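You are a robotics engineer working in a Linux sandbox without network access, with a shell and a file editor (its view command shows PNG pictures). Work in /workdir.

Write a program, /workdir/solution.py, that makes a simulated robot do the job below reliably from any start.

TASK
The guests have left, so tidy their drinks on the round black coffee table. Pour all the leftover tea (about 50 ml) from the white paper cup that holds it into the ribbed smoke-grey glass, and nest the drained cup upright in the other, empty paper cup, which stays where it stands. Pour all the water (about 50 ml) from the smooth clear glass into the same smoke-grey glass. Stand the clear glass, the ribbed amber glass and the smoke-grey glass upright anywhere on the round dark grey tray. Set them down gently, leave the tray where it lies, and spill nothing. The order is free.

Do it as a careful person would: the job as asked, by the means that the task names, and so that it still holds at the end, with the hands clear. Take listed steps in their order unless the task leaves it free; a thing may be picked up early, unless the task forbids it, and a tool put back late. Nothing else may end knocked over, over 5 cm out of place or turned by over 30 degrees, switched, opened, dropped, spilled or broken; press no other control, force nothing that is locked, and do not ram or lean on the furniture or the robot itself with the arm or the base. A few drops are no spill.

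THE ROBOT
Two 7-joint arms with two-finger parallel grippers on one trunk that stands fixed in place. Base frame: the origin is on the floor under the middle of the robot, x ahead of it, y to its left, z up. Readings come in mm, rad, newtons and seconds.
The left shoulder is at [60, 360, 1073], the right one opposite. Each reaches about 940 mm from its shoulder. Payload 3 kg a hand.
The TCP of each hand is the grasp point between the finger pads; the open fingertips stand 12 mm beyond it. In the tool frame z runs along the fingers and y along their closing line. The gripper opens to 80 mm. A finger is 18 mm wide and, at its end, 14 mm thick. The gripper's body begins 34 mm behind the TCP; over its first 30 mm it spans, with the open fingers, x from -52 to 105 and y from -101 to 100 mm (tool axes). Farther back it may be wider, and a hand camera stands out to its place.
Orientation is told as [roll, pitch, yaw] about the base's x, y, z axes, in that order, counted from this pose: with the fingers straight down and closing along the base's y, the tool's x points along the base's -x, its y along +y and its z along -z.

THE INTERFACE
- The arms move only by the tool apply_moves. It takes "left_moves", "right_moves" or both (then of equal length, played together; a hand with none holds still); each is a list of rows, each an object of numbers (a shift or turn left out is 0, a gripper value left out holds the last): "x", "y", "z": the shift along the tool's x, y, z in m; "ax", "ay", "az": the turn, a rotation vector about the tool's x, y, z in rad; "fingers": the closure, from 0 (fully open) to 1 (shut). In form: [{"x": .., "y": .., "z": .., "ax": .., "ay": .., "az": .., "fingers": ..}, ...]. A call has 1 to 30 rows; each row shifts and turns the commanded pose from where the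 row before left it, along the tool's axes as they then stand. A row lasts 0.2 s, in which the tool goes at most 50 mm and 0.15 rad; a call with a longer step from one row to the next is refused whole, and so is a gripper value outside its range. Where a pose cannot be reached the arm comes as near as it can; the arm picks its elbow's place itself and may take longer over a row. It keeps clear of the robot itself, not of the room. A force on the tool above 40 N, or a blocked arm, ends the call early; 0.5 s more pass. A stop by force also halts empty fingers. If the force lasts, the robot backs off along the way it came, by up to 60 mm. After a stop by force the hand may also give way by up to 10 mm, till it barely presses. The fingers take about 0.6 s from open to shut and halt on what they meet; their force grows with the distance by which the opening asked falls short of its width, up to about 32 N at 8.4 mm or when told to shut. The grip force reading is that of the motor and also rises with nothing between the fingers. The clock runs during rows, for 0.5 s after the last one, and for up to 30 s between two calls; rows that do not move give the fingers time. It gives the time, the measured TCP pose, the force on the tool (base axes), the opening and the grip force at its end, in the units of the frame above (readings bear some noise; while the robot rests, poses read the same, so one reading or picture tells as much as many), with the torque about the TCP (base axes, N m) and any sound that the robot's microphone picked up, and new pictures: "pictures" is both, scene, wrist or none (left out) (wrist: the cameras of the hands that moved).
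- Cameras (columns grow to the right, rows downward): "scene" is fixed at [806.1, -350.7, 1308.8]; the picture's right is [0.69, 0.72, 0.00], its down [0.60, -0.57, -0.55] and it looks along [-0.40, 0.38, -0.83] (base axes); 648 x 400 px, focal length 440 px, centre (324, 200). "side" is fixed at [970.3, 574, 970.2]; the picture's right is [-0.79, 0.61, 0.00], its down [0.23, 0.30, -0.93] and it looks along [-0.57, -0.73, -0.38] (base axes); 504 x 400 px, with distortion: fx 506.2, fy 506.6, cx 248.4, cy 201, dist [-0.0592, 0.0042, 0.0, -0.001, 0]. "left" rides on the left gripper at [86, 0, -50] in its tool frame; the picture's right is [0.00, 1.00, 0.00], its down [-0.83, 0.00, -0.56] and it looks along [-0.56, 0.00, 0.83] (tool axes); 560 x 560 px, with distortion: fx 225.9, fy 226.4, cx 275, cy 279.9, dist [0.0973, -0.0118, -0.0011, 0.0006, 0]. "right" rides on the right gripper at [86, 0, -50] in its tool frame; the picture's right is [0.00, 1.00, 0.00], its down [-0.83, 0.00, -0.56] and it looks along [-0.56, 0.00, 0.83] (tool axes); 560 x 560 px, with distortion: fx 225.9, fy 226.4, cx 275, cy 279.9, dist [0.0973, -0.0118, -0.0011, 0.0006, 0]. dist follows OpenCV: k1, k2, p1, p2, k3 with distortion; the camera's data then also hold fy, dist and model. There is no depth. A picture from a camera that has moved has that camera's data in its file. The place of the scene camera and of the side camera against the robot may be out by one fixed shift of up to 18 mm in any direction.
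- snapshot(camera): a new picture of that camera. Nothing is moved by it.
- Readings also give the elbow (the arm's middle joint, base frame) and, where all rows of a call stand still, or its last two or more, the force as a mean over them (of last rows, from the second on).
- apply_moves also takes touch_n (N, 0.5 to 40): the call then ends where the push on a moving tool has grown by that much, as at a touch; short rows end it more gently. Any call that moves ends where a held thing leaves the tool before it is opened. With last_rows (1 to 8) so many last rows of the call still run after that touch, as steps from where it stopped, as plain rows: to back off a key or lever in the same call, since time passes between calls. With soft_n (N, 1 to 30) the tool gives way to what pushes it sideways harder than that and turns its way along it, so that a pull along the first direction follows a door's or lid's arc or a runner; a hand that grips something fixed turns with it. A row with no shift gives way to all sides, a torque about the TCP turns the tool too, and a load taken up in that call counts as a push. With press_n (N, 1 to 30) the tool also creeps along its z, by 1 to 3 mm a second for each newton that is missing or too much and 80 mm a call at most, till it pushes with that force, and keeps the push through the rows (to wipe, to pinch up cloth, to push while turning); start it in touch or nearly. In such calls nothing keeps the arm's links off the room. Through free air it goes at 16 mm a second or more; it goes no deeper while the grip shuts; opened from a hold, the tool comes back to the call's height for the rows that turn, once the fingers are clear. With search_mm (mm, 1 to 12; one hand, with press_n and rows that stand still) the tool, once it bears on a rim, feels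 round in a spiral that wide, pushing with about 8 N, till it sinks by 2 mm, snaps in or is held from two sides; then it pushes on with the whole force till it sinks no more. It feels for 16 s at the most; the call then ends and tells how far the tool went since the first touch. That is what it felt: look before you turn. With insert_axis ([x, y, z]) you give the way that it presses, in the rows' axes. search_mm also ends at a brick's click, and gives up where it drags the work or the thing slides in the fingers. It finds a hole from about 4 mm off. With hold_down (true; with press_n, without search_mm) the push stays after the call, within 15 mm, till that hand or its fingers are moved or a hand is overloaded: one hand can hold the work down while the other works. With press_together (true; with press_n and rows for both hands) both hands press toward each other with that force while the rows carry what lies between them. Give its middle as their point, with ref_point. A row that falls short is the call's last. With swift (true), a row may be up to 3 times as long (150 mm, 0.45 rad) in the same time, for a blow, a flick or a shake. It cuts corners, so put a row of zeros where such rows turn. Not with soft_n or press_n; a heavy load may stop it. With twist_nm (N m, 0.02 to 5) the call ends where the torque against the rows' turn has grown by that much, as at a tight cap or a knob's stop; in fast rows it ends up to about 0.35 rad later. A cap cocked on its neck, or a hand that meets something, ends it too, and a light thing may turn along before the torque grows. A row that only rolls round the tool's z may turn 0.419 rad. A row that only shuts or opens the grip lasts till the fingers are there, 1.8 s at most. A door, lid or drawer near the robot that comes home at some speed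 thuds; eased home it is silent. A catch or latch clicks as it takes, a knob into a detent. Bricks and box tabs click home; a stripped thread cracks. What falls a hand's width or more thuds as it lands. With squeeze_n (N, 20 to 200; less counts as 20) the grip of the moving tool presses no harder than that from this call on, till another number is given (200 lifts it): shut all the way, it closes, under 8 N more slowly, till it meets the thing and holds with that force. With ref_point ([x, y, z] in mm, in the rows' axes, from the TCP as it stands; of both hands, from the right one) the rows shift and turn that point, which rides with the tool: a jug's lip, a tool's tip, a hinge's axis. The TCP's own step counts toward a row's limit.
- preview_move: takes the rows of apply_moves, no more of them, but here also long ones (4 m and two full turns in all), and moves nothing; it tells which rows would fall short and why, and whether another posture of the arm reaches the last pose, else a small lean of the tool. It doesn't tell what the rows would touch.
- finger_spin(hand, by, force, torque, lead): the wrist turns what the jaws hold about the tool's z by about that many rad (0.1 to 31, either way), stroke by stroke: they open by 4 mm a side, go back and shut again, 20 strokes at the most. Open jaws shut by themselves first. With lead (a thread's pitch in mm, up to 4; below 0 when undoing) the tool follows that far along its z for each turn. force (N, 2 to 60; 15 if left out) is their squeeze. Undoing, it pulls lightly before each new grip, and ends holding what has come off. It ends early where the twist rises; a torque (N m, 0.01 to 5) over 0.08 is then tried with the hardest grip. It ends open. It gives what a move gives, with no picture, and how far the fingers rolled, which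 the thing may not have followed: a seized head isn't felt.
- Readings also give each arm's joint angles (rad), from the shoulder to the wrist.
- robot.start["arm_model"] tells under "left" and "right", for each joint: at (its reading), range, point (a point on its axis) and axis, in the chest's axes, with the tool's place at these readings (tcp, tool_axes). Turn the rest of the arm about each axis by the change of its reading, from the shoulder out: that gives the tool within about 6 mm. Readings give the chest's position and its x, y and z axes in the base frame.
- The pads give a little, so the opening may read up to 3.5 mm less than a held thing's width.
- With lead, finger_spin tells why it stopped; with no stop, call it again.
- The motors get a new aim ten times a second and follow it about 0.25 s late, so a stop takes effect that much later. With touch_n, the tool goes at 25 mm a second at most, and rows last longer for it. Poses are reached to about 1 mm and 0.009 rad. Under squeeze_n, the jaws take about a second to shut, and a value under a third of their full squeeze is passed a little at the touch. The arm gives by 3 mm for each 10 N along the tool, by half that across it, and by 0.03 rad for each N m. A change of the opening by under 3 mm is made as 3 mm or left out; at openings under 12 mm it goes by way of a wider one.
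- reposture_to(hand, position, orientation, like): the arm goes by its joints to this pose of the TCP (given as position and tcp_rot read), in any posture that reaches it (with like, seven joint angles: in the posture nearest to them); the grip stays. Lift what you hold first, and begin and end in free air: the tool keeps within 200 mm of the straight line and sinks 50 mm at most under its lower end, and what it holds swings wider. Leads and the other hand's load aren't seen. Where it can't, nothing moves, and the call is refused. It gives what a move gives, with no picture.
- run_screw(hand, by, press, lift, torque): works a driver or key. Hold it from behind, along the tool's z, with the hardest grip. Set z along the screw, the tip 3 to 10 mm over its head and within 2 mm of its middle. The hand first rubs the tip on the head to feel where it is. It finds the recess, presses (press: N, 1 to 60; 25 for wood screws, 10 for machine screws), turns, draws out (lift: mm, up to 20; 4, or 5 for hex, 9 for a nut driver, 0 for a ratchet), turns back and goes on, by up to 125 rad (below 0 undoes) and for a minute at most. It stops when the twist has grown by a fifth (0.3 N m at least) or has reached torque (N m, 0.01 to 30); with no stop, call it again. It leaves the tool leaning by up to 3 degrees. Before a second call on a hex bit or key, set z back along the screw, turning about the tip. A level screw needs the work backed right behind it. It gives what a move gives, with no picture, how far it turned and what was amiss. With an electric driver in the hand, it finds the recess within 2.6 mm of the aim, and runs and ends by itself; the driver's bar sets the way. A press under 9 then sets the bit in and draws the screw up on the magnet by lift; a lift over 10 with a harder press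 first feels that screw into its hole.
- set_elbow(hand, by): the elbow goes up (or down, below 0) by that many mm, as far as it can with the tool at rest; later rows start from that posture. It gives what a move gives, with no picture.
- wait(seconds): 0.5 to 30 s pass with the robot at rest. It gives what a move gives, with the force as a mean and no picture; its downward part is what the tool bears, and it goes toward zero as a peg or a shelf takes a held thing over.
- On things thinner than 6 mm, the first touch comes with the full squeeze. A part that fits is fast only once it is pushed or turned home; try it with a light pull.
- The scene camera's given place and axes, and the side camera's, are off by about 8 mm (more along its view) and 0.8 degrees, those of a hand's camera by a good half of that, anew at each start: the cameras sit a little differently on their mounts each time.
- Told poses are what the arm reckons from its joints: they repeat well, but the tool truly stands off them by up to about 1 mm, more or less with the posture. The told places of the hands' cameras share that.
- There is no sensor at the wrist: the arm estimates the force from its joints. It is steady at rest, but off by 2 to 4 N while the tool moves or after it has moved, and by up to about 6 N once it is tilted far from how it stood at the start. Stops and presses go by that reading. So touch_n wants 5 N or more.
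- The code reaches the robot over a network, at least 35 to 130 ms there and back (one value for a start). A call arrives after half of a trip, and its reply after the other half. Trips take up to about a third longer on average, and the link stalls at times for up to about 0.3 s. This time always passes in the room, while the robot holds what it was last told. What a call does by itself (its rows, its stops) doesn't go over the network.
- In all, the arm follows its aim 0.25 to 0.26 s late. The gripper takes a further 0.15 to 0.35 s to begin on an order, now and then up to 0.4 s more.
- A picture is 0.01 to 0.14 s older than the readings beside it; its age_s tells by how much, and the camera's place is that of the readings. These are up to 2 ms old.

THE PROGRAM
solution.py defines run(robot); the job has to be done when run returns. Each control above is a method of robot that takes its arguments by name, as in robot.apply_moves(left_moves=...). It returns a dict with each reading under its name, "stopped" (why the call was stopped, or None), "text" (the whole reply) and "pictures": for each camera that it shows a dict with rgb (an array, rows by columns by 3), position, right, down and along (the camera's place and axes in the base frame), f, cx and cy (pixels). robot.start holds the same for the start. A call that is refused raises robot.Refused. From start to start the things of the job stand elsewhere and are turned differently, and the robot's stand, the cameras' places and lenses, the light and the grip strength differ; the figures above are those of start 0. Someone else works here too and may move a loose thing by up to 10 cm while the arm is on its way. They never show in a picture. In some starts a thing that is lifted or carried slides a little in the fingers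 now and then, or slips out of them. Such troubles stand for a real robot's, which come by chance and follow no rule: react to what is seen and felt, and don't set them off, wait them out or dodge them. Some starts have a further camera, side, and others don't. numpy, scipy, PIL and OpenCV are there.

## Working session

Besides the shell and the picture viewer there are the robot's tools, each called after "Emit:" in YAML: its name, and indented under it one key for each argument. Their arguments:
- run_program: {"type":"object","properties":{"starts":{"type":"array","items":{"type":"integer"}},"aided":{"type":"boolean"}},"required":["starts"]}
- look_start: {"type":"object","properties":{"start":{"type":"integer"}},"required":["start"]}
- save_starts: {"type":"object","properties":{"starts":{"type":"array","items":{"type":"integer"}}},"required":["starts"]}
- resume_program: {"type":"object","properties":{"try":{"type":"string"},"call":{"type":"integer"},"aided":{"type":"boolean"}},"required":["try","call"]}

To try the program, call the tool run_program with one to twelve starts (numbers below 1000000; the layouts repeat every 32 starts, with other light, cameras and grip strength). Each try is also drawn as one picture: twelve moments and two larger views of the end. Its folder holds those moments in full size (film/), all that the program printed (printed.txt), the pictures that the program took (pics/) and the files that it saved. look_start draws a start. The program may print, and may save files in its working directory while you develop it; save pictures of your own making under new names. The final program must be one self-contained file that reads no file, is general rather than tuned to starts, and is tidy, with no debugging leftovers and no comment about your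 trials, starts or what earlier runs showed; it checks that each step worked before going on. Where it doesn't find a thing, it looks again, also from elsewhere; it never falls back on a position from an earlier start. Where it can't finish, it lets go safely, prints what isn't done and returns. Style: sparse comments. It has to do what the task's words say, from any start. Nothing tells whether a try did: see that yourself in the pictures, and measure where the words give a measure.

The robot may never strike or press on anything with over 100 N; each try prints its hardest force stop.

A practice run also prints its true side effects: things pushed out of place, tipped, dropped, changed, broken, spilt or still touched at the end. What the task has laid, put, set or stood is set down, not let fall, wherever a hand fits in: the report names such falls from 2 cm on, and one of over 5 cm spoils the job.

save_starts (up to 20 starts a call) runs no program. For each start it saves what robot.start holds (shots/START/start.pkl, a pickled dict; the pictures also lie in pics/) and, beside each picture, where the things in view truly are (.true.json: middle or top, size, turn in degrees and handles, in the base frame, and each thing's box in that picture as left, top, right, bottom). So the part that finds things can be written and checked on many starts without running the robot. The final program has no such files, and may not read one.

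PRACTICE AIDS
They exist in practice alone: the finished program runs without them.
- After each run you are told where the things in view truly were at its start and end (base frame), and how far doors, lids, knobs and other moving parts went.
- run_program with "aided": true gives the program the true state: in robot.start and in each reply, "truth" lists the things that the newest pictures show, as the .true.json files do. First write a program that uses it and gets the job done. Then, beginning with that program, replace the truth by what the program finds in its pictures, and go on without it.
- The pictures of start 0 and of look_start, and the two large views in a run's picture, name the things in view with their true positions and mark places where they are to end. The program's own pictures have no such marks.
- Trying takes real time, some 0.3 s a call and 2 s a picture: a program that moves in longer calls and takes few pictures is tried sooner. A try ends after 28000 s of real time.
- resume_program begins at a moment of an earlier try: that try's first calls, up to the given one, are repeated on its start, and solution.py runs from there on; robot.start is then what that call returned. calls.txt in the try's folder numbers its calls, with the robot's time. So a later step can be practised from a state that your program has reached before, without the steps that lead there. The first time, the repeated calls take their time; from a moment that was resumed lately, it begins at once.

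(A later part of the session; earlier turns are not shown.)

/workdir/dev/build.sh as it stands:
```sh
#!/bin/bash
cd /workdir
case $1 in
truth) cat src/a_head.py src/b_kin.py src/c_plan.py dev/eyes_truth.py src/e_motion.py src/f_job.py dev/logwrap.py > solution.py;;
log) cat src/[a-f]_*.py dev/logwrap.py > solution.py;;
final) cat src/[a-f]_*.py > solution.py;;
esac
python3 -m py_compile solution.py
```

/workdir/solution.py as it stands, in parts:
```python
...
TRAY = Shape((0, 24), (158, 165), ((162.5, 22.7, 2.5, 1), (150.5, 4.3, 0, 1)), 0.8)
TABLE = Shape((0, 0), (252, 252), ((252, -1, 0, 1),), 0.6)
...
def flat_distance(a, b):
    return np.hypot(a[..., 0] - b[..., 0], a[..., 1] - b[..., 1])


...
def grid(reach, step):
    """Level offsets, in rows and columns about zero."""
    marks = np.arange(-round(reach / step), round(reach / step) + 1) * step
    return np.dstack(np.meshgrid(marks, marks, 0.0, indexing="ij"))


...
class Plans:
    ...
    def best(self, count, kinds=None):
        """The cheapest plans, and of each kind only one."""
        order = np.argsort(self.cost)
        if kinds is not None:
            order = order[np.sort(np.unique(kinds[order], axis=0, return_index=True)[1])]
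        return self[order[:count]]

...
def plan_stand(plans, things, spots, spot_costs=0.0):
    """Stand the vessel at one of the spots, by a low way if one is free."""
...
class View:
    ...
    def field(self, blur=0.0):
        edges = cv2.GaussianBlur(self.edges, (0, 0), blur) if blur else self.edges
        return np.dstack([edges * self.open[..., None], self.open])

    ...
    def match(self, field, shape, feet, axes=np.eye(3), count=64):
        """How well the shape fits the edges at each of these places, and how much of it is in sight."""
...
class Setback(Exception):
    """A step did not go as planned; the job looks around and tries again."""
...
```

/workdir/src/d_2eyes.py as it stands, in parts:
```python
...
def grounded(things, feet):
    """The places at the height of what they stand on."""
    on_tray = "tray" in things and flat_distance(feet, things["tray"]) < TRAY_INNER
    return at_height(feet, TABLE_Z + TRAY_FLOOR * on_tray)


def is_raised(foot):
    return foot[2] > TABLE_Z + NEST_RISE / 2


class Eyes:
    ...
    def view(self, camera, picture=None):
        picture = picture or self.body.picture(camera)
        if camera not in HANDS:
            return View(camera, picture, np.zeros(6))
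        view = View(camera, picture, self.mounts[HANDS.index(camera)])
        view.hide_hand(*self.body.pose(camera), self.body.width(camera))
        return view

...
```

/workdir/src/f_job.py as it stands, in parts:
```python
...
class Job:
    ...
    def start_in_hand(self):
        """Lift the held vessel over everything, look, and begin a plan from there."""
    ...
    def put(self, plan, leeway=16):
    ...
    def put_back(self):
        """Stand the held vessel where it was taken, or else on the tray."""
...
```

```bash
cd /workdir && cat src/d_2eyes.py src/e_motion.py
```

```text
# ---------------------------------------------------------------- keeping track of things

CUPS = ("tea cup", "empty cup")
RIBBED_GLASSES = ("smoked glass", "amber glass")
MOUNT_SPREAD = np.array([5, 5, 5, 0.008, 0.008, 0.008])
TEA_SHARE = 0.06
# Shape, height over the ground, and the weight that makes up for how faintly it shows.
RIVALS = ((CUP, 0, 1.0), (CUP, NEST_RISE, 1.55), (CLEAR, 0, 1.67), (RIBBED, 0, 3.0))


def vote(views, shape, feet, tolerance):
    """The fit of a shape at a grid of places, over views that may be off by some cells."""
    fits, sight = np.stack([view.rate(shape, feet, 1.0) for view in views], 1)
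    fits = ndimage.maximum_filter(fits, (1, tolerance, tolerance))
    return ndimage.gaussian_filter(fits.sum(0) / np.maximum((sight > 0.3).sum(0), 0.7 * len(views)), tolerance / 5)


def free_of(things, shape, feet):
    """Where a vessel of this shape could stand beside the things."""
    free = np.ones(feet.shape[:-1], bool)
    for name, foot in things.items():
        if name != "tray":
            free &= flat_distance(feet, foot) > 0.85 * (SHAPES[name].rim + shape.rim)
    return free


def grounded(things, feet):
    """The places at the height of what they stand on."""
    on_tray = "tray" in things and flat_distance(feet, things["tray"]) < TRAY_INNER
    return at_height(feet, TABLE_Z + TRAY_FLOOR * on_tray)


def is_raised(foot):
    return foot[2] > TABLE_Z + NEST_RISE / 2


class Eyes:
    """Knows where the things stand, and works out from its sightings how the hands' cameras truly sit."""

    def __init__(self, body):
        self.body = body
        self.mounts = np.zeros((2, 6))
        self.table = None
        self.things = {}
        self.tea_in_cup = False
        self.stays = []
        self.stay_of = {}
        self.sightings = []

    def view(self, camera, picture=None):
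        picture = picture or self.body.picture(camera)
        if camera not in HANDS:
            return View(camera, picture, np.zeros(6))
        view = View(camera, picture, self.mounts[HANDS.index(camera)])
        view.hide_hand(*self.body.pose(camera), self.body.width(camera))
        return view

    def find_table(self, views):
        """Take the likeliest place in front of the robot; True where it is beyond doubt."""
        feet = TABLE_Z * UP + grid(910, 7)[160:]
        votes = vote(views, TABLE, feet, 5)
        self.table = feet.reshape(-1, 3)[np.argmax(votes)]
        return votes.max() > 1.4 * votes[flat_distance(feet, self.table) > 80].max()

    # -- calibration: each stay of a thing at one place ties the views of it together

    def new_stay(self, shape, foot):
        self.stays.append(foot + shape.height * UP)
        return len(self.stays) - 1

    def record(self, view, shape, stay, foot):
        self.sightings.append((HANDS.index(view.camera), stay, *view.told,
                               view.local(foot + shape.height * UP), shape.flat))

    def adjust(self):
        if not self.sightings:
            return
        hand, stay, eye, axes, seen, sized = map(np.array, zip(*self.sightings))
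        rims = np.array(self.stays)
        spread = np.hypot(0.8, seen[:, 2:] / 400)

        def misfits(x):
            mounts = x[:12].reshape(2, 6) * MOUNT_SPREAD
            moved = rims + np.c_[x[12:].reshape(-1, 2), 0 * rims[:, 0]]
            local = apply(axes.transpose(0, 2, 1), moved[stay] - eye) - mounts[hand, :3]
            local = apply(matrix(-mounts[:, 3:])[hand], local)
            off = (local[:, :2] / local[:, 2:] * seen[:, 2:] - seen[:, :2]) / spread
            return np.r_[off.ravel(), (local - seen)[sized, 2] / 1.5, x[:12], x[12:] / 50]

        x = least_squares(misfits, np.r_[(self.mounts / MOUNT_SPREAD).ravel(), np.zeros(2 * len(rims))],
                          loss="soft_l1", ftol=1e-4, max_nfev=30).x
        self.mounts[:] = x[:12].reshape(2, 6) * MOUNT_SPREAD
        self.stays = list(rims + np.c_[x[12:].reshape(-1, 2), 0 * rims[:, 0]])

    def foot_of(self, shape, stay):
        return self.stays[stay] - shape.height * UP

    # -- finding everything anew

    def verify(self, views, shape, guess):
        """A new stay for a shape that at least two of the views show near the guess, else None."""
        looks = [(view, *view.pinpoint(shape, guess, 20 if shape.flat else 10)) for view in views]
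        looks = [(view, foot) for view, foot, fit, sight in looks if fit > shape.least_fit and sight > 0.4]
        if len(looks) < 2:
            return None
        stay = self.new_stay(shape, guess)
        for view, foot in looks:
            self.record(view, shape, stay, foot)
        self.adjust()
        return stay

    def find_flat(self, views, shape, reach):
        feet = self.table + grid(reach, 4)
        return self.verify(views, shape, feet.reshape(-1, 3)[np.argmax(vote(views, shape, feet, 5))])

    def find_vessels(self, views):
        """The stays of the vessels by shape; the shapes compete for each place."""
        feet = grounded(self.things, self.table + grid(TABLE.rim, 4))
        votes = np.stack([weight * vote(views, shape, feet + rise * UP, 3) for shape, rise, weight in RIVALS])
        votes[:, flat_distance(feet, self.table) > TABLE.rim] = 0
        stays = {CUP: [], CLEAR: [], RIBBED: []}
        for _ in range(8):
            kind, row, column = np.unravel_index(np.argmax(votes), votes.shape)
            (shape, rise, _), foot = RIVALS[kind], feet[row, column]
            stay = self.verify(views, shape, foot + rise * UP) if votes.max() > 0.5 else None
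            if stay is None:
                votes[kind, flat_distance(feet, foot) < 20] = 0
                continue
            stays[shape].append(stay)
            if rise:
                stays[shape].append(self.new_stay(shape, self.foot_of(shape, stay) - rise * UP))
            votes[:, flat_distance(feet, foot) < shape.rim + 26] = 0
            for k, (other, other_rise, _) in enumerate(RIVALS):
                if len(stays[other]) + bool(other_rise) >= list(SHAPES.values()).count(other):
                    votes[k] = 0
        return stays

    def find_all(self, views):
        """Find and name the things in several views of the table; True where none is missing."""
        before, self.things, self.stay_of = self.things, {}, {}
        table = self.find_flat(views, TABLE, 80)
        if table is not None:
            self.table = self.foot_of(TABLE, table)
        self.name(["tray"], [self.find_flat(views, TRAY, 180)])
        stays = self.find_vessels(views)
        self.name(["clear glass"], stays[CLEAR])
        self.name_ribbed(views, stays[RIBBED])
        self.name_cups(views, stays[CUP], before)
        return len(self.things) == len(SHAPES)

    def renew(self):
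        self.things = {name: self.foot_of(SHAPES[name], stay) for name, stay in self.stay_of.items()}

    def name(self, names, stays):
        self.stay_of.update((name, stay) for name, stay in zip(names, stays) if stay is not None)
        self.renew()

    def name_cups(self, views, stays, before):
        """The tea cup is the nested one, or shows tea, or is not where the empty one stood."""
        feet = [self.foot_of(CUP, stay) for stay in stays]
        nested = bool(feet) and is_raised(feet[0])
        tea = [max(view.redness(foot) for view in views) > TEA_SHARE for foot in feet[:2 - nested]]
        self.tea_in_cup = any(tea)
        if nested:
            return self.name(CUPS, stays)
        if sum(tea) != 1 and "empty cup" in before:
            tea = [flat_distance(foot, before["empty cup"]) > 20 for foot in feet]
        if len(set(tea)) == len(tea):
            self.name([CUPS[not has_tea] for has_tea in tea], stays)

    def name_ribbed(self, views, stays):
        blue = [np.nanmean([view.blueness(self.foot_of(RIBBED, stay)) for view in views]) for stay in stays]
        parting = np.mean(blue) if len(blue) == 2 else 0.52
        self.name([RIBBED_GLASSES[int(b < parting)] for b in blue], stays)

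    # -- following the things from view to view

    def expect(self, name, foot):
        self.name((name,), (self.new_stay(SHAPES[name], foot),))

    def seek(self, view, name):
        """Look for a thing that has left its place."""
        shape, others = SHAPES[name], {k: v for k, v in self.things.items() if k != name}
        feet = grounded(others, self.things[name] + grid(120, 3))
        fits = view.rate(shape, feet, 1.2)[0] * (shape is TRAY or free_of(others, shape, feet))
        return view.pinpoint(shape, feet.reshape(-1, 3)[np.argmax(fits)], 6)

    def follow(self, view, name, wanted):
        """Look for one thing where it was, and around there if need be; True where it shows."""
        shape, foot = SHAPES[name], self.things[name]
        way = view.pose[0] - foot - shape.height * UP
        distance = np.linalg.norm(way)
        keen = wanted or shape is TRAY
        if not keen and (way[2] < 0.3 * distance or view.match(view.field(), shape, foot[None])[1][0] < 0.35):
            return False
        found, fit, sight = view.pinpoint(shape, foot, 16)
        if fit < shape.least_fit and (keen or sight > 0.6):
            found, fit, sight = self.seek(view, name)
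        off = flat_distance(found, foot)
        moved = off > 5 + distance / 80 + 5 * (sight < 0.35)
        surprising = moved and (off > 25 or not wanted)
        if fit < shape.least_fit * (1.3 if surprising else 1):
            return False
        if moved:
            self.expect(name, at_height(found, foot[2]) if shape is TRAY else found)
        if sight > 0.35:
            self.record(view, shape, self.stay_of[name], found)
        return True

    def inspect(self, view, wanted=None, held=None):
        """Renew the places of the things in a view, the nearest first as they hide the others."""
        eye, seen = view.pose[0], set()
        for name in sorted(set(self.things) - {held},
                           key=lambda n: (n == "tray", flat_distance(self.things[n], eye) - self.things[n][2] / 5)):
            if self.follow(view, name, name == wanted):
                seen.add(name)
            view.hide(self.things[name] + skin_points(SHAPES[name]))
        self.adjust()
        self.renew()
        return seen
# ---------------------------------------------------------------- motion

class Setback(Exception):
    """A step did not go as planned; the job looks around and tries again."""


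def paced(p, rot, step, spin):
    """Poses, one for each row, that ease in and out along a run of poses."""
    turns = rotvec(rot[:-1].transpose(0, 2, 1) @ rot[1:])
    spans = np.maximum(np.linalg.norm(np.diff(p, axis=0), axis=1) / step,
                       np.linalg.norm(turns, axis=1) / spin) + 1e-6
    marks = np.r_[0, np.cumsum(spans)]
    count = int(np.ceil(marks[-1] + (1.5 if marks[-1] > 2 else 0.5)))
    pace = np.minimum(1, np.minimum(np.arange(count), np.arange(count)[::-1]) * 0.4 + 0.4)
    s = np.interp(np.cumsum(pace) / pace.sum() * marks[-1], marks, np.arange(len(marks)))
    i = np.minimum(s.astype(int), len(turns) - 1)
    share = (s - i)[:, None]
    return p[i] + share * (p[i + 1] - p[i]), rot[i] @ matrix(share * turns[i])


def rows_along(p, rot):
    back = rot[:-1].transpose(0, 2, 1)
    steps = np.hstack([apply(back, np.diff(p, axis=0)) / 1000, rotvec(back @ rot[1:])])
    return [dict(zip(("x", "y", "z", "ax", "ay", "az"), map(float, step))) for step in steps]


class Body:
    """The robot's controls, with the commanded poses kept track of."""

    def __init__(self, robot):
        self.robot = robot
        self.state = robot.start
        self.arms = {hand: Arm(robot.start, hand) for hand in HANDS}
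        self.aim = {hand: tool_pose(robot.start, hand) for hand in HANDS}

    def pose(self, hand):
        return tool_pose(self.state, hand)

    def joints(self, hand):
        return np.array(self.state[hand + "_joint angles"])

    def width(self, hand):
        return self.state[hand + "_gripper_width"]

    def from_aim(self, hand, p, rot):
        return (np.vstack([self.aim[hand][0], np.reshape(p, (-1, 3))]),
                np.vstack([self.aim[hand][1][None], np.reshape(rot, (-1, 3, 3))]))

    def move(self, hand, p, rot, step=42.0, spin=0.135, opening=None, pause=0, **options):
        """Go through the poses; returns why the robot stopped early, if it did."""
        p, rot = self.from_aim(hand, *paced(*self.from_aim(hand, p, rot), step, spin))
        rows = rows_along(p, rot) + [{"x": 0.0} for _ in range(pause)]
        if opening is not None:
            rows[0]["fingers"] = 1 - opening / 80
        for part in np.array_split(np.arange(len(rows)), -(-len(rows) // 30)):
            self.state = self.robot.apply_moves(**{hand + "_moves": [rows[i] for i in part]}, **options)
            if self.state["stopped"]:
                self.aim[hand] = self.pose(hand)
                return self.state["stopped"]
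        now, now_rot = self.pose(hand)
        drift = rotvec(now_rot @ rot[-1].T)
        if np.linalg.norm(now - p[-1]) > 6 or np.linalg.norm(drift) > 0.05:
            self.aim[hand] = now, now_rot
            return "the arm fell short"
        self.aim[hand] = p[-1] + 0.3 * (now - p[-1]), matrix(0.3 * drift) @ rot[-1]
        return None

    def go(self, hand, p, rot, **options):
        stopped = self.move(hand, p, rot, **options)
        if stopped:
            raise Setback(stopped)

    def shift(self, hand, offset, **options):
        return self.move(hand, self.aim[hand][0] + offset, self.aim[hand][1], **options)

    def fingers(self, hand, opening, **options):
        self.state = self.robot.apply_moves(**{hand + "_moves": [{"fingers": 1 - opening / 80}]}, **options)
        if self.state["stopped"]:
            self.aim[hand] = self.pose(hand)

    def can_follow(self, hand, p, rot):
        rows = rows_along(*self.from_aim(hand, p, rot))
        try:
            return "fall short" not in self.robot.preview_move(**{hand + "_moves": rows})["text"]
        except self.robot.Refused:
            return False

    def repose(self, hand, p, rot, q):
        """Take up a posture in free air; False where the robot can't."""
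        rpy = Rotation.from_matrix(rot @ FINGERS_DOWN).as_euler("xyz")
        try:
            self.state = self.robot.reposture_to(hand=hand, position=p.tolist(),
                                                 orientation=rpy.tolist(), like=q.tolist())
        except self.robot.Refused:
            return False
        arrived = not self.state["stopped"] and np.linalg.norm(self.pose(hand)[0] - p) < 6
        self.aim[hand] = (p, rot) if arrived else self.pose(hand)
        return arrived

    def picture(self, camera):
        return self.robot.snapshot(camera=camera)["pictures"][camera]
```

```bash
cd /workdir && cat src/f_job.py
```

```text
# ---------------------------------------------------------------- the job

# The smoked glass goes first, so that it never has to be carried full.
ORDER = ("smoked glass", "tea cup", "clear glass", "amber glass")
POURED = ("tea cup", "clear glass")
TRIES = 4
CLEAR_OF_TABLE = TABLE_Z + 265
CAMERA_IN_TOOL = np.array([86.0, 0.0, -50.0])
# Heading off the arm's line, lean, and the camera's distance back from and height over the table.
SURVEY_VIEWS = ((0.0, -0.35, 30, 450), (0.95, -0.1, 190, 370), (0.0, 0.15, 300, 350), (-0.95, -0.1, 190, 370))
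FURTHER_VIEWS = ((-1.5, -0.1, 170, 380), (-0.5, -0.35, -40, 400), (0.5, -0.35, -40, 400), (1.5, -0.1, 170, 380))
TRAY_SPOTS = np.vstack([circle(16) * 92, circle(8) * 50, [0, 0, 0]]) + TRAY_FLOOR * UP


def other_hand(hand):
    return HANDS[1 - HANDS.index(hand)]


def room_at(spots, name, things):
    """The gap that a vessel would have to the other vessels at each of the spots."""
    gaps = [flat_distance(spots, foot) - SHAPES[other].rim - SHAPES[name].rim
            for other, foot in things.items() if other not in (name, "tray")]
    return np.min(gaps + [np.full(len(spots), 99.0)], axis=0)


@dataclass
class Held:
    hand: str
    name: str
    origin: np.ndarray
    taken: Grip
    grip: Grip


class Job:
    def __init__(self, robot):
        self.robot = robot
        self.body = Body(robot)
        self.eyes = Eyes(self.body)
        self.parked = set()
        self.surveyed = set()
        self.drained = set()
        self.planned = {}
        self.held = None

    @property
    def things(self):
        return self.eyes.things

    # -- moving the empty hands

    def rise(self, hand, height=CLEAR_OF_TABLE):
        lack = height - self.body.aim[hand][0][2]
        if lack > 10:
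            self.body.shift(hand, lack * UP, step=25)

    def take_posture(self, hand, p, rot, costs):
        """Go to the cheapest of these poses that the arm can take."""
        arm = self.body.arms[hand]
        index, swivel = combinations(np.arange(len(p)), SWIVELS)
        q, reached = arm.solve(p[index], rot[index], swivel)
        gap = np.minimum(gap_to_fixtures(placed(np.vstack([PALM, CAMERA_BOX]), p[index], rot[index])),
                         gap_to_fixtures(arm.balls(q)[0][:, :7], 60.0))
        cost = costs[index] + np.abs(swivel) + 2 * shortfall(arm.slack(q), 0.3)
        cost[~reached | (gap < 15) | (q[:, 3] < 0.7) | (arm.slack(q) < 0.05)] = np.inf
        self.rise(hand)
        self.parked.discard(hand)
        return any(np.isfinite(cost[i]) and self.body.repose(hand, p[index[i]], rot[index[i]], q[i])
                   for i in np.argsort(cost)[:5])

    def park(self, hand):
        """Out of the other arm's way and of the scene camera's sight."""
        if hand in self.parked:
            return
        arm, table = self.body.arms[hand], self.eyes.table
        heading, reach = combinations(arm.side * np.radians([10, 30, 50, 70]), [370, 470])
        p = at_height(arm.shoulder + reach[:, None] * spokes(heading), 980)
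        sight = np.linspace(self.robot.start["pictures"]["scene"]["position"], table, 20)
        gap = np.linalg.norm((p + 120 * UP)[:, None] - sight, axis=2).min(1)
        costs = 6 * shortfall(gap, 380) + 6 * shortfall(flat_distance(p, table), 650)
        if self.take_posture(hand, p, tool_turn(heading, 0), costs):
            self.parked.add(hand)

    # -- looking

    def find_table(self):
        pictures = self.robot.start["pictures"]
        views = [self.eyes.view(camera, picture) for camera, picture in pictures.items()]
        if not self.eyes.find_table(views):
            for hand in HANDS:
                self.park(hand)
            self.eyes.find_table(views + [self.eyes.view(camera) for camera in pictures])

    def look_around(self, hand, stations):
        self.park(other_hand(hand))
        table, views = self.eyes.table, []
        toward = bearing(table - self.body.arms[hand].shoulder)
        pull, extra, lift = combinations(np.arange(-100, 301, 50.0), [0, 0.25], [0, 70])
        for swing, lean, back, height in stations:
            rot = tool_turn(toward + swing + 0 * pull, lean + extra)
            p = (table - back * spokes(toward + swing) - pull[:, None] * spokes(toward)
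                 + (height + lift)[:, None] * UP - rot @ CAMERA_IN_TOOL)
            if self.take_posture(hand, p, rot, np.abs(pull) / 60 + 3 * extra + lift / 50):
                views.append(self.eyes.view(hand))
        self.surveyed.add(hand)
        return views

    def survey(self, hand=None):
        """Find everything anew, from more and more sides while something is missing."""
        hand = hand or min(HANDS, key=lambda h: flat_distance(self.body.arms[h].shoulder, self.eyes.table))
        views = []
        for hand, stations in ((hand, SURVEY_VIEWS), (hand, FURTHER_VIEWS), (other_hand(hand), SURVEY_VIEWS)):
            views += self.look_around(hand, stations)
            if len(views) >= 3 and self.eyes.find_all(views):
                break
            if "tray" not in self.things:
                self.eyes.find_table(views + [self.eyes.view("scene")])
        if self.eyes.tea_in_cup:
            self.drained.discard("tea cup")

    def look(self, hand, wanted=None):
        """Renew the places of the things in view, and how a held one sits in the fingers."""
        view, held = self.eyes.view(hand), self.held
        if held:
            shape, (p, rot) = SHAPES[held.name], self.body.pose(hand)
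            if held.name in POURED:
                foot, axes, fit = view.settle(shape, *held.taken.vessel_frame(p, rot), p)
                if fit > 1.25 * shape.least_fit:
                    held.grip = Grip((p - foot) @ axes, axes.T @ rot)
            view.hide(placed(skin_points(shape) * [1.1, 1.1, 1], *held.grip.vessel_frame(p, rot)))
        seen = self.eyes.inspect(view, wanted, held and held.name)
        if wanted and wanted not in seen:
            raise Setback(f"the {wanted} is not where it was")

    def check_plan(self):
        for name, foot in self.planned.items():
            if name not in self.things or flat_distance(foot, self.things[name]) > 10:
                raise Setback(f"the {name} has moved")

    def aimed_at(self, hand, name, path):
        """The path, shifted by as much as the thing is now seen off its planned place."""
        self.look(hand, name)
        self.check_plan()
        return path + np.r_[self.things[name][:2] - self.planned[name][:2], 0, 0, 0]

    # -- choosing how to do a step

    def tray_spots(self, name, things):
        """Free spots on the tray and their costs; the smoked glass wants one that is handy for pouring."""
        spots = things["tray"] + TRAY_SPOTS
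        room = room_at(spots, name, things)
        costs = 0.4 * (np.linalg.norm(TRAY_SPOTS, axis=1) < 80) + shortfall(room, 60)
        for source in self.to_pour() if name == "smoked glass" else ():
            visits = [source] + ["empty cup"] * (source == "tea cup")
            costs += np.min([np.maximum(flat_distance(spots, arm.shoulder) - 560, 0) / 50
                             + sum(max(flat_distance(things[n], arm.shoulder) - 690, 0) / 15 for n in visits)
                             for arm in self.body.arms.values()], axis=0)
        return spots[room > 18], costs[room > 18]

    def to_pour(self):
        return [name for name in POURED if name not in self.drained and self.can_handle(name)]

    def onward(self, plans, things, spots=None):
        """Extend plans for a vessel in the grip to the end of its handling."""
        name = plans.name
        if name in self.to_pour():
            plans = plan_pour(plans, things)
            plans = plans.best_of_each_lean(3, np.c_[plans.pose[:, 3], plans.grip.lean].round(1))
        if name == "tea cup":
            return plan_nest(plans, things)
        spots, costs = self.tray_spots(name, things) if spots is None else (spots, 0.0)
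        return plan_stand(plans.best(2 if len(spots) > 1 else 18), things, spots, costs)

    def options(self, name, things, spots=None):
        """Whole plans for a vessel, the best first."""
        found = []
        for hand, arm in self.body.arms.items():
            plans = self.onward(plan_pick(arm, name, things).best_of_each_lean(8), things, spots)
            plans.cost += 0 if hand in self.surveyed else 0.8
            plans = plans.best(3, plans.parts["posture"].round(1))
            found += [plans[[i]] for i in range(len(plans))]
        return sorted(found, key=lambda plan: plan.cost[0])

    def options_for_receiver(self):
        """Plans that stand the smoked glass where the drinks can be poured into it."""
        name, things = "smoked glass", self.things
        spots, costs = self.tray_spots(name, things)
        rated = []
        while np.isfinite(costs).any() and sum(total < 40 for total, _ in rated) < 2:
            i = np.argmin(costs)
            spot, total = spots[i], costs[i]
            costs[flat_distance(spots, spot) < 50] = np.inf
            plans = self.options(name, things, spot[None])
            if plans:
                for source in self.to_pour():
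                    later = self.options(source, {**things, name: spot})
                    total += later[0].cost[0] if later else 40
                rated.append((total + plans[0].cost[0], plans))
        return min(rated, key=lambda r: r[0])[1] if rated else []

    def start_in_hand(self):
        """Lift the held vessel over everything, look, and begin a plan from there."""
        held, body = self.held, self.body
        self.rise(held.hand, OVER_ALL + held.grip.p[2] + 40)
        self.look(held.hand)
        self.planned = dict(self.things)
        pose = held.grip.vessel_pose(*body.aim[held.hand])
        return Plans(body.arms[held.hand], held.name, held.grip[None], upright(pose[:3], pose[3:4]),
                     body.joints(held.hand)[None], np.zeros(1))

    # -- handling

    def approach(self, options):
        """Go above the vessel for the first plan that the robot can follow."""
        for plan in options:
            hand, grip = plan.arm.hand, plan.grip[0]
            if hand not in self.surveyed:
                self.survey(hand)
                self.check_plan()
            self.park(other_hand(hand))
            self.rise(hand)
            self.parked.discard(hand)
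            p, rot = grip.tool_poses(plan.parts["reach"][0, 0])
            route = np.vstack([path[0, ::-4][::-1] for part, path in plan.parts.items() if part != "posture"])
            if (self.body.repose(hand, at_height(p, max(p[2], CLEAR_OF_TABLE)), rot, plan.parts["posture"][0])
                    and self.body.can_follow(hand, *grip.tool_poses(route))):
                return plan
        raise Setback("there is no free way to do it")

    def take(self, plan):
        body, hand, name, grip = self.body, plan.arm.hand, plan.name, plan.grip[0]
        place = plan.parts["reach"][0, -1]
        for height in (HOVER, SHAPES[name].height - grip.p[2] + 27):
            pose = self.aimed_at(hand, name, place)
            body.go(hand, *grip.tool_poses(at_height(pose, pose[2] + height)), step=30, opening=OPENING)
        pose = self.aimed_at(hand, name, place)
        body.go(hand, *grip.tool_poses(pose), step=6, touch_n=9)
        body.fingers(hand, 0, squeeze_n=20 if SHAPES[name] is CUP else 200)
        self.held = Held(hand, name, pose[:3], grip, grip)
        self.check_hold()

    def check_hold(self):
        held = self.held
        if not 1.8 < self.body.width(held.hand) < 10:
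            self.let_go()
            raise Setback(f"the {held.name} is not between the fingers")

    def let_go(self):
        hand, self.held = self.held.hand, None
        self.body.fingers(hand, 24)
        self.body.shift(hand, HOVER * UP, step=25)

    def carry(self, path, **options):
        stopped = self.body.move(self.held.hand, *self.held.grip.tool_poses(path), **options)
        self.check_hold()
        if stopped:
            raise Setback(stopped)

    def travel(self, path):
        """Follow a carry path, with a look at the way once the vessel is lifted."""
        here = self.held.grip.vessel_pose(*self.body.aim[self.held.hand])
        if path[3, 2] > here[2] + 5:
            self.carry(at_height(here, path[3, 2]), step=22)
            self.look(self.held.hand)
            self.check_plan()
        self.carry(path[4:15], step=30)
        if path[14, 2] > path[-1, 2] + 5:
            self.look(self.held.hand)
            self.check_plan()
            self.carry(path[15:], step=22)

    def pour(self, plan):
        held = self.held
        self.travel(plan.parts["bring"][0])
        path = self.aimed_at(held.hand, "smoked glass", plan.parts["pour"][0])
        dry = 6 if held.name == "tea cup" else 7
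        self.carry(path[0], step=25)
        try:
            self.carry(path[1:dry], step=30, spin=0.1)
            self.carry(path[dry:], step=15, spin=0.05, pause=2)
            # The vessel may have swung in the fingers: see its true tilt and make up what is lacking.
            self.look(held.hand)
            self.carry(path[-1], step=15, spin=0.05, pause=4)
            self.drained.add(held.name)
        finally:
            if self.held:
                tilt = held.grip.vessel_pose(*self.body.aim[held.hand])[4]
                self.carry(path[:max(1, np.searchsorted(path[:, 4], tilt - 0.03))][::-1], step=30)

    def set_down(self, pose, leeway):
        """Lower the vessel until something bears it; a touch that comes early has to come twice."""
        body, hand = self.body, self.held.hand
        p, rot = self.held.grip.tool_poses(pose)
        height = np.inf
        for end, step in ((14, 5), (-14, 2), (-14, 2), (-14, 2)):
            touched = body.move(hand, p + end * UP, rot, step=step, touch_n=5.5)
            self.check_hold()
            before, height = height, body.pose(hand)[0][2] - p[2]
            if touched and (height < 4 or before - height < 3):
                if height > leeway:
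                    raise Setback(f"something is in the way of the {self.held.name}")
                return
        raise Setback(f"nothing bears the {self.held.name}")

    def put(self, plan, leeway=16):
        hand, name, lower = self.held.hand, self.held.name, plan.parts["lower"][0]
        self.travel(plan.parts["carry"][0])
        if "over" in plan.parts:
            lower = self.aimed_at(hand, "empty cup", lower)
            self.carry(lower[0], step=25)
            self.carry(at_height(lower[-1], TABLE_Z + CUP.height + 16), step=20)
        self.look(hand)
        self.check_plan()
        self.set_down(lower[-1], leeway)
        self.let_go()
        self.eyes.expect(name, lower[-1, :3])
        self.look(hand, name)

    def handle(self, name):
        """One try at all that is left to do with a vessel."""
        self.planned = dict(self.things)
        options = [] if name == "smoked glass" else self.options(name, self.things)
        if not options and name in ("smoked glass", *self.to_pour()):
            options = self.options_for_receiver()
        plan = self.approach(options)
        self.take(plan)
        for tries_left in (2, 1, 0):
            try:
                if "pour" in plan.parts:
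                    self.pour(plan)
                return self.put(plan)
            except Setback as setback:
                if not (tries_left and self.held):
                    raise
                print(f"{plan.name}: {setback}; planning anew")
                plan = self.onward(self.start_in_hand(), self.things).best(1)
                if not len(plan):
                    raise

    def put_back(self):
        """Stand the held vessel where it was taken, or else on the tray."""
        name, origin = self.held.name, self.held.origin
        start = self.start_in_hand()
        spots, costs = self.tray_spots(name, self.things)
        plans = plan_stand(start, self.things, np.vstack([origin, spots]), np.r_[0, costs + 5])
        if not len(plans):
            raise Setback(f"there is no place for the {name}")
        self.put(plans.best(1), leeway=30)

    # -- the whole

    def is_placed(self, name):
        if name not in self.things:
            return False
        if name == "tea cup":
            return is_raised(self.things[name])
        return "tray" in self.things and flat_distance(self.things[name], self.things["tray"]) < TRAY_INNER - 22

    def can_handle(self, name):
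        needs = {name, "tray"} | ({"empty cup"} if name == "tea cup" else set())
        if name in POURED and name not in self.drained:
            needs.add("smoked glass")
        return needs <= set(self.things) and not (name == "tea cup" and self.is_placed(name))

    def undone(self, name):
        """What is left to do with a vessel, in words."""
        left = [f"pour out the {name}"] * (name in POURED and name not in self.drained)
        if not self.is_placed(name):
            left.append("nest the tea cup" if name == "tea cup" else f"stand the {name} on the tray")
        return left

    def recover(self):
        for _ in range(3):
            if self.held:
                try:
                    self.put_back()
                except Setback as setback:
                    print(f"putting back: {setback}")
        if not self.held:
            self.survey()

    def do(self):
        self.find_table()
        self.survey()
        tries = dict.fromkeys(ORDER, 0)
        checked = True
        while not self.held:
            due = [name for name in ORDER if self.undone(name) and self.can_handle(name) and tries[name] < TRIES]
            if not due and checked:
                for hand in HANDS:
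                    self.park(hand)
                return
            if not due:
                self.survey()
                checked = True
                continue
            # What has failed twice waits until the others have made room.
            name = min(due, key=lambda n: tries[n] // 2)
            tries[name] += 1
            try:
                self.handle(name)
                checked = False
            except (Setback, self.robot.Refused) as setback:
                print(f"{name}: {setback}")
                self.recover()
                checked = True


def run(robot):
    job = Job(robot)
    job.do()
    left = [step for name in ORDER for step in job.undone(name)]
    print("Not done: " + "; ".join(left) if left else "All done.")
    if job.held:
        print(f"The {job.held.name} is still in the {job.held.hand} hand: there was no safe place for it.")
```

```bash
cd /workdir && cat dev/replay.py dev/logwrap.py dev/inject.py; ls runs | tail -30
```

```text
# run the present Job against the logged replies, to see whether it would have made the same calls
import sys, pickle, glob, time
for f in sorted(glob.glob('/workdir/src/[a-f]_*.py')): exec(compile(open(f).read(),f,'exec'))
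class Diverged(BaseException): pass
class Fake:
    class Refused(Exception): pass
    def __init__(s,L): s.L=L; s.start=L[0][2]; s.i=0
    def __getattr__(s,name):
        def call(**k):
            s.i+=1
            if s.i>=len(s.L) or s.L[s.i][0]!=name: raise Diverged(f'{s.i} {name} vs {s.L[s.i][0] if s.i<len(s.L) else None}')
            r=s.L[s.i][2]
            if name=='apply_moves':
                h=next(x for x in k if x.endswith('_moves'))
                if h not in s.L[s.i][1]: raise Diverged(f'{s.i} other hand')
            return r
        return call
F={}
_f=Eyes.follow
def follow(s,view,name,wanted):
    old=s.things[name]; n=len(s.stays); ok=_f(s,view,name,wanted)
    if len(s.stays)>n: print('   moved',s.body.robot.i,name,wanted,round(flat_distance(old,s.things[name]),1))
    if wanted: F.setdefault(SHAPES[name],[]).append(view.pinpoint(SHAPES[name],s.things[name],6)[1]/SHAPES[name].least_fit)
    return ok
Eyes.follow=follow
for r in sys.argv[1:]:
    R=Fake(pickle.load(open(f'/workdir/runs/{r}/log.pkl','rb'))); print(r,end=' ')
    try: run(R)
    except Diverged as e: print('diverged',e)
for k,v in F.items(): print(k.height,len(v),np.sort(v)[:6].round(2))

import time, pickle
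class Logged:
    def __init__(s,r):
        s._r=r; s.start=r.start; s.Refused=r.Refused; s.log=[('start',{},r.start)]; s.n=0
    def __getattr__(s,name):
        def call(**k):
            s.n+=1
            try: r=getattr(s._r,name)(**k)
            except s.Refused as e:
                print('  [%d] REFUSED'%s.n,name,str(e)[:150]); raise
            s.log.append((name,k,r))
            if r.get('stopped') and 'as much as was asked' not in r['stopped']: print('  [%d] stopped:'%s.n,r['stopped'][:110])
            if name=='preview_move' and 'fall short' in r['text']: print('  [%d]'%s.n,r['text'][:200])
            if r.get('heard'): print('  [%d] heard'%s.n,r['heard'])
            return r
        return call
_take,_down,_all,_let=Job.take,Job.set_down,Eyes.find_all,Job.let_go
def take(s,plan):
    s.note='%s %s c%.0f l%.0f'%(plan.name[:3],plan.arm.hand[0],plan.cost[0],np.degrees(plan.grip.lean[0])); _take(s,plan); s.note+=' w%.1f'%s.body.width(plan.arm.hand)
def set_down(s,pose,lee):
    h=s.held
    try: _down(s,pose,lee)
    finally: print(s.note,'down %.1f'%(s.body.pose(h.hand)[0][2]-h.grip.tool_poses(pose)[0][2]),'slid %.0f swung %.0f'%(h.grip.p[2]-h.taken.p[2],np.degrees(np.linalg.norm(rotvec(h.grip.rot@h.taken.rot.T)))))
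def find_all(s,views):
    ok=_all(s,views)
    if not ok: print('  survey of',len(views),'lacks',set(SHAPES)-set(s.things))
    return ok
Job.take,Job.set_down,Eyes.find_all=take,set_down,find_all
_run=run
def run(robot):
    L=Logged(robot); t=time.time()
    try: _run(L)
    finally:
        pickle.dump(L.log,open('log.pkl','wb')); print('real',round(time.time()-t),'cpu',round(time.process_time()))

_t2,_handle,_pour,_put,_carry=Job.take,Job.handle,Job.pour,Job.put,Job.carry
done=set()
def once(k):
    if k in done: return False
    done.add(k); print('INJECT',k); return True
def shove(s,name,d):
    # believe the thing elsewhere, at a free place
    for a in np.arange(0,6.3,.3):
        f=s.things[name]+d*spokes(np.array(a))
        if name=='tray' and flat_distance(f,s.eyes.table)<50 or name!='tray' and room_at(f[None],name,s.things)[0]>5 and flat_distance(f,s.eyes.table)<250 and abs(flat_distance(f,s.things['tray'])-157)>35: break
    s.eyes.expect(name,f)
def handle(s,name):
    if name=='smoked glass' and once('tray'): shove(s,'tray',70)
    if name=='amber glass' and once('target'): shove(s,name,45)
    if name=='tea cup' and once('receiver'): shove(s,'smoked glass',80)
    return _handle(s,name)
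def put(s,plan,leeway=16):
    if plan.name=='tea cup' and once('empty'):
        shove(s,'empty cup',50); s.planned=dict(s.things); p=s.onward(s.start_in_hand(),s.things).best(1)
        if len(p): plan=p
    return _put(s,plan,leeway)
cnt=[0]
def carry(s,path,**k):
    if s.held.name=='clear glass' and k.get('spin')==0.05 and cnt[0]<3:
        cnt[0]+=1; print('INJECT stop'); raise Setback('injected')
    return _carry(s,path,**k)
Job.handle,Job.put,Job.carry=handle,put,carry
020_start6
020_start7
021_start1
021_start10
021_start13
021_start15
021_start22
021_start27
021_start30
021_start6
022_start100
022_start101
022_start102
022_start121
023_start128
023_start129
023_start130
023_start131
023_start135
023_start136
023_start137
023_start138
023_start139
023_start140
023_start141
023_start142
024_start0
024_start10
024_start13
024_start22
```

```bash
cd /workdir && python3 - <<'EOF'
import re
p='src/d_2eyes.py'; s=open(p).read()
old='''        keen = wanted or shape is TRAY
        if not keen and (way[2] < 0.3 * distance or view.match(view.field(), shape, foot[None])[1][0] < 0.35):
            return False
'''
new='''        keen = wanted or shape is TRAY
        # From the side, the two rims of nested cups pass for each other.
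        unclear = is_raised(foot) or way[2] < 0.3 * distance
        if not keen and (unclear or view.match(view.field(), shape, foot[None])[1][0] < 0.35):
            return False
'''
assert old in s; open(p,'w').write(s.replace(old,new))
p='src/f_job.py'; s=open(p).read()
old=s[s.index('    def put_back(self):'):s.index('    # -- the whole')]
new='''    def put_back(self):
        """Stand the held vessel at a free place, as near as may be to where it was taken."""
        name, origin, table = self.held.name, self.held.origin, self.eyes.table
        start = self.start_in_hand()
        spots = table + grid(200, 40).reshape(-1, 3)
        spots = grounded(self.things, np.vstack([origin, spots[flat_distance(spots, table) < TABLE.rim - 50]]))
        plans = plan_stand(start, self.things, spots, flat_distance(spots, origin) / 20)
        if not len(plans):
            raise Setback(f"there is no place for the {name}")
        self.put(plans.best(1), leeway=30)

'''
s=s.replace(old,new)
old='''                except Setback as setback:
                    print(f"putting back: {setback}")'''
new='''                except (Setback, self.robot.Refused) as setback:
                    print(f"putting back: {setback}")'''
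assert old in s; s=s.replace(old,new)
open(p,'w').write(s)
EOF
dev/build.sh log && cat dev/inject.py >> solution.py && python3 -m py_compile solution.py && echo ok
```

```text
ok
```

Emit:
run_program:
  starts: [10,6,15,27]
  aided: true

```text
start 10: the program ran to its end; ended at 364 s after 211 calls; force stops 0; side effects: none; picture: runs/025_start10/film.png
truly, at the start (base frame, mm): used paper cup middle [691.0, -107.0, 464.0], turned 0.0 degrees; used smoked glass middle [571.0, -144.0, 486.0], turned 0.0 degrees; used paper cup middle [721.0, -15.0, 464.0], turned 0.0 degrees; used clear glass middle [461.0, -150.0, 484.0], turned 0.0 degrees; round tray middle [511.0, 93.0, 437.0], turned 0.0 degrees; used amber glass middle [351.0, -79.0, 486.0], turned 0.0 degrees
truly, at the end (base frame, mm): used paper cup middle [720.0, -16.0, 493.0], turned -7.0 degrees; used smoked glass middle [425.0, 56.0, 490.0], turned -63.0 degrees; used paper cup middle [720.0, -16.0, 464.0], turned -2.0 degrees; used clear glass middle [596.0, 128.0, 488.0], turned 115.0 degrees; round tray middle [511.0, 93.0, 437.0], turned 0.0 degrees; used amber glass middle [544.0, 7.0, 490.0], turned 31.0 degrees
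INJECT tray
smoked glass: the tray has moved
smo l c1 l0 w4.1 down -0.9 slid 0 swung 0
INJECT receiver
tea cup: the smoked glass has moved
INJECT empty
tea r c6 l14 w4.4 down -0.8 slid 2 swung 2
INJECT stop
clear glass: injected; planning anew
INJECT stop
clear glass: injected; planning anew
INJECT stop
clear glass: injected
cle l c3 l14 w4.2 down 0.3 slid 1 swung 2
cle l c3 l14 w5.1 down 0.3 slid 1 swung 2
INJECT target
amber glass: the amber glass has moved
amb l c1 l0 w3.7 down -0.4 slid 0 swung 0
All done.
real 634 cpu 70

start 6: the program ran to its end; ended at 479 s after 257 calls; force stops 0; side effects: glass clear tipped; glass clear was dropped, not set down; picture: runs/025_start6/film.png
truly, at the start (base frame, mm): used paper cup middle [383.0, 107.0, 464.0], turned -180.0 degrees; used smoked glass middle [503.0, 144.0, 486.0], turned -180.0 degrees; used paper cup middle [353.0, 15.0, 464.0], turned -180.0 degrees; used clear glass middle [613.0, 150.0, 484.0], turned -180.0 degrees; round tray middle [563.0, -93.0, 437.0], turned -180.0 degrees; used amber glass middle [723.0, 79.0, 486.0], turned -180.0 degrees
truly, at the end (base frame, mm): used paper cup middle [353.0, 14.0, 493.0], turned 105.0 degrees; used smoked glass middle [471.0, -94.0, 490.0], turned 122.0 degrees; used paper cup middle [353.0, 15.0, 464.0], turned -180.0 degrees; used clear glass middle [535.0, -184.0, 463.0], turned 40.0 degrees; round tray middle [563.0, -93.0, 437.0], turned 180.0 degrees; used amber glass middle [628.0, -28.0, 490.0], turned -179.0 degrees
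INJECT tray
smoked glass: the tray has moved
smo r c0 l0 w3.2 down -0.1 slid 0 swung 0
INJECT receiver
tea cup: the smoked glass has moved; planning anew
INJECT empty
tea r c2 l0 w4.6 down -0.8 slid -0 swung 1
INJECT stop
clear glass: injected; planning anew
INJECT stop
clear glass: injected; planning anew
INJECT stop
clear glass: injected
cle l c4 l14 w5.2 down 0.0 slid 1 swung 3
  [154] stopped: stopped in row 10 (left hand): the held thing left the tool; the commanded pose is now the measured one
  [154] heard thud
clear glass: the clear glass is not between the fingers
  survey of 4 lacks {'clear glass'}
  survey of 8 lacks {'clear glass'}
  survey of 12 lacks {'clear glass'}
INJECT target
amber glass: the amber glass has moved
  survey of 4 lacks {'clear glass'}
  survey of 8 lacks {'clear glass'}
  survey of 12 lacks {'clear glass'}
amb l c0 l0 w4.6 down 0.2 slid 0 swung 0
  survey of 4 lacks {'clear glass'}
  survey of 8 lacks {'clear glass'}
  survey of 12 lacks {'clear glass'}
Not done: stand the clear glass on the tray
real 887 cpu 124

start 15: the program ran to its end; ended at 329 s after 200 calls; force stops 0; side effects: none; picture: runs/025_start15/film.png
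truly, at the start (base frame, mm): used paper cup middle [395.0, -130.0, 464.0], turned -90.0 degrees; used smoked glass middle [358.0, -10.0, 486.0], turned -90.0 degrees; used paper cup middle [487.0, -160.0, 464.0], turned -90.0 degrees; used clear glass middle [352.0, 100.0, 484.0], turned -90.0 degrees; round tray middle [595.0, 50.0, 437.0], turned -90.0 degrees; used amber glass middle [423.0, 210.0, 486.0], turned -90.0 degrees
truly, at the end (base frame, mm): used paper cup middle [487.0, -160.0, 494.0], turned -46.0 degrees; used smoked glass middle [509.0, 86.0, 490.0], turned -49.0 degrees; used paper cup middle [487.0, -160.0, 464.0], turned -90.0 degrees; used clear glass middle [631.0, 134.0, 488.0], turned -16.0 degrees; round tray middle [595.0, 50.0, 437.0], turned -90.0 degrees; used amber glass middle [561.0, -33.0, 490.0], turned 151.0 degrees
INJECT tray
smoked glass: the tray has moved
smo l c0 l0 w3.8 down 6.4 slid 0 swung 0
INJECT receiver
tea cup: the smoked glass has moved; planning anew
INJECT empty
tea cup: the empty cup has moved; planning anew
tea l c2 l14 w4.8 down 0.4 slid 0 swung 5
INJECT stop
clear glass: injected; planning anew
INJECT stop
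clear glass: injected; planning anew
INJECT stop
clear glass: injected
cle l c4 l0 w4.7 down 1.1 slid 0 swung 2
cle l c4 l0 w4.8 down 0.6 slid -0 swung 2
INJECT target
amber glass: the amber glass has moved
amb l c1 l0 w4.8 down -0.4 slid 0 swung 0
All done.
real 599 cpu 61

start 27: the program ran to its end; ended at 367 s after 207 calls; force stops 0; side effects: none; picture: runs/025_start27/film.png
truly, at the start (base frame, mm): used paper cup middle [362.0, 57.0, 464.0], turned -180.0 degrees; used smoked glass middle [482.0, 94.0, 486.0], turned -180.0 degrees; used paper cup middle [332.0, -35.0, 464.0], turned -180.0 degrees; used clear glass middle [582.0, 97.0, 484.0], turned 81.0 degrees; round tray middle [542.0, -143.0, 437.0], turned -180.0 degrees; used amber glass middle [702.0, 29.0, 486.0], turned -180.0 degrees
truly, at the end (base frame, mm): used paper cup middle [331.0, -36.0, 493.0], turned 47.0 degrees; used smoked glass middle [509.0, -58.0, 490.0], turned 149.0 degrees; used paper cup middle [331.0, -36.0, 464.0], turned 178.0 degrees; used clear glass middle [543.0, -236.0, 488.0], turned -136.0 degrees; round tray middle [542.0, -143.0, 437.0], turned -180.0 degrees; used amber glass middle [459.0, -179.0, 490.0], turned -150.0 degrees
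INJECT tray
smoked glass: the tray has moved
smo r c0 l0 w4.4 down -0.4 slid 0 swung 0
INJECT receiver
tea cup: the smoked glass has moved; planning anew
INJECT empty
tea r c2 l0 w4.4 down -0.2 slid -0 swung 2
INJECT stop
clear glass: injected; planning anew
INJECT stop
clear glass: injected; planning anew
INJECT stop
clear glass: injected
cle r c3 l14 w5.1 down 0.5 slid 0 swung 1
cle r c3 l14 w5.1 down 0.4 slid -0 swung 1
INJECT target
amber glass: the amber glass has moved
amb l c2 l0 w4.8 down -1.1 slid 0 swung 0
All done.
real 648 cpu 65
```

```bash
cd /workdir && cat dev/trace.py | head -40; sed -n 135,160p runs/025_start6/calls.txt | cut -c1-220
```

```text
import pickle, sys, numpy as np
L=pickle.load(open(f'/workdir/runs/{sys.argv[1]}/log.pkl','rb')); a,b=int(sys.argv[2]),int(sys.argv[3]); key=sys.argv[4] if len(sys.argv)>4 else 'zzz'
for i,(n,k,r) in enumerate(L):
    if not a<=i<=b: continue
    h=k.get('hand') or next((x[:-6] for x in k if x.endswith('_moves')),None)
    s='%d %s'%(i,n[:5])
    if n=='snapshot': s+=' '+k['camera']
    if 'time' in r and h: s+=' %s t%.1f %s F%s w%.1f g%.1f %s%s'%(h[0],r['time'],r[h+'_position'],r[h+'_contact_force'],r[h+'_gripper_width'],r[h+'_grasp_force'],'STOP ' if r['stopped'] else '',r.get('heard',''))
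    print(s,[([int(v) for v in t['centre']],t['tilt']) for t in r.get('truth',[]) if key in t['name']])
135 240.3 s reposture_to
136 240.4 s preview_move
137 240.4 s snapshot
138 242.2 s apply_moves
139 242.2 s snapshot
140 243.4 s apply_moves
141 243.4 s snapshot
142 246.3 s apply_moves
143 247.5 s apply_moves
144 249.8 s apply_moves
145 249.8 s snapshot
146 254.3 s apply_moves
147 254.4 s snapshot
148 256.4 s apply_moves
149 259.1 s apply_moves
150 264.5 s apply_moves
151 264.5 s snapshot
152 266.5 s apply_moves
153 270.2 s apply_moves
154 272.9 s apply_moves
155 274.2 s apply_moves
156 275.7 s apply_moves
157 280.3 s reposture_to
158 284.1 s reposture_to
159 284.1 s snapshot
160 286.3 s reposture_to
```

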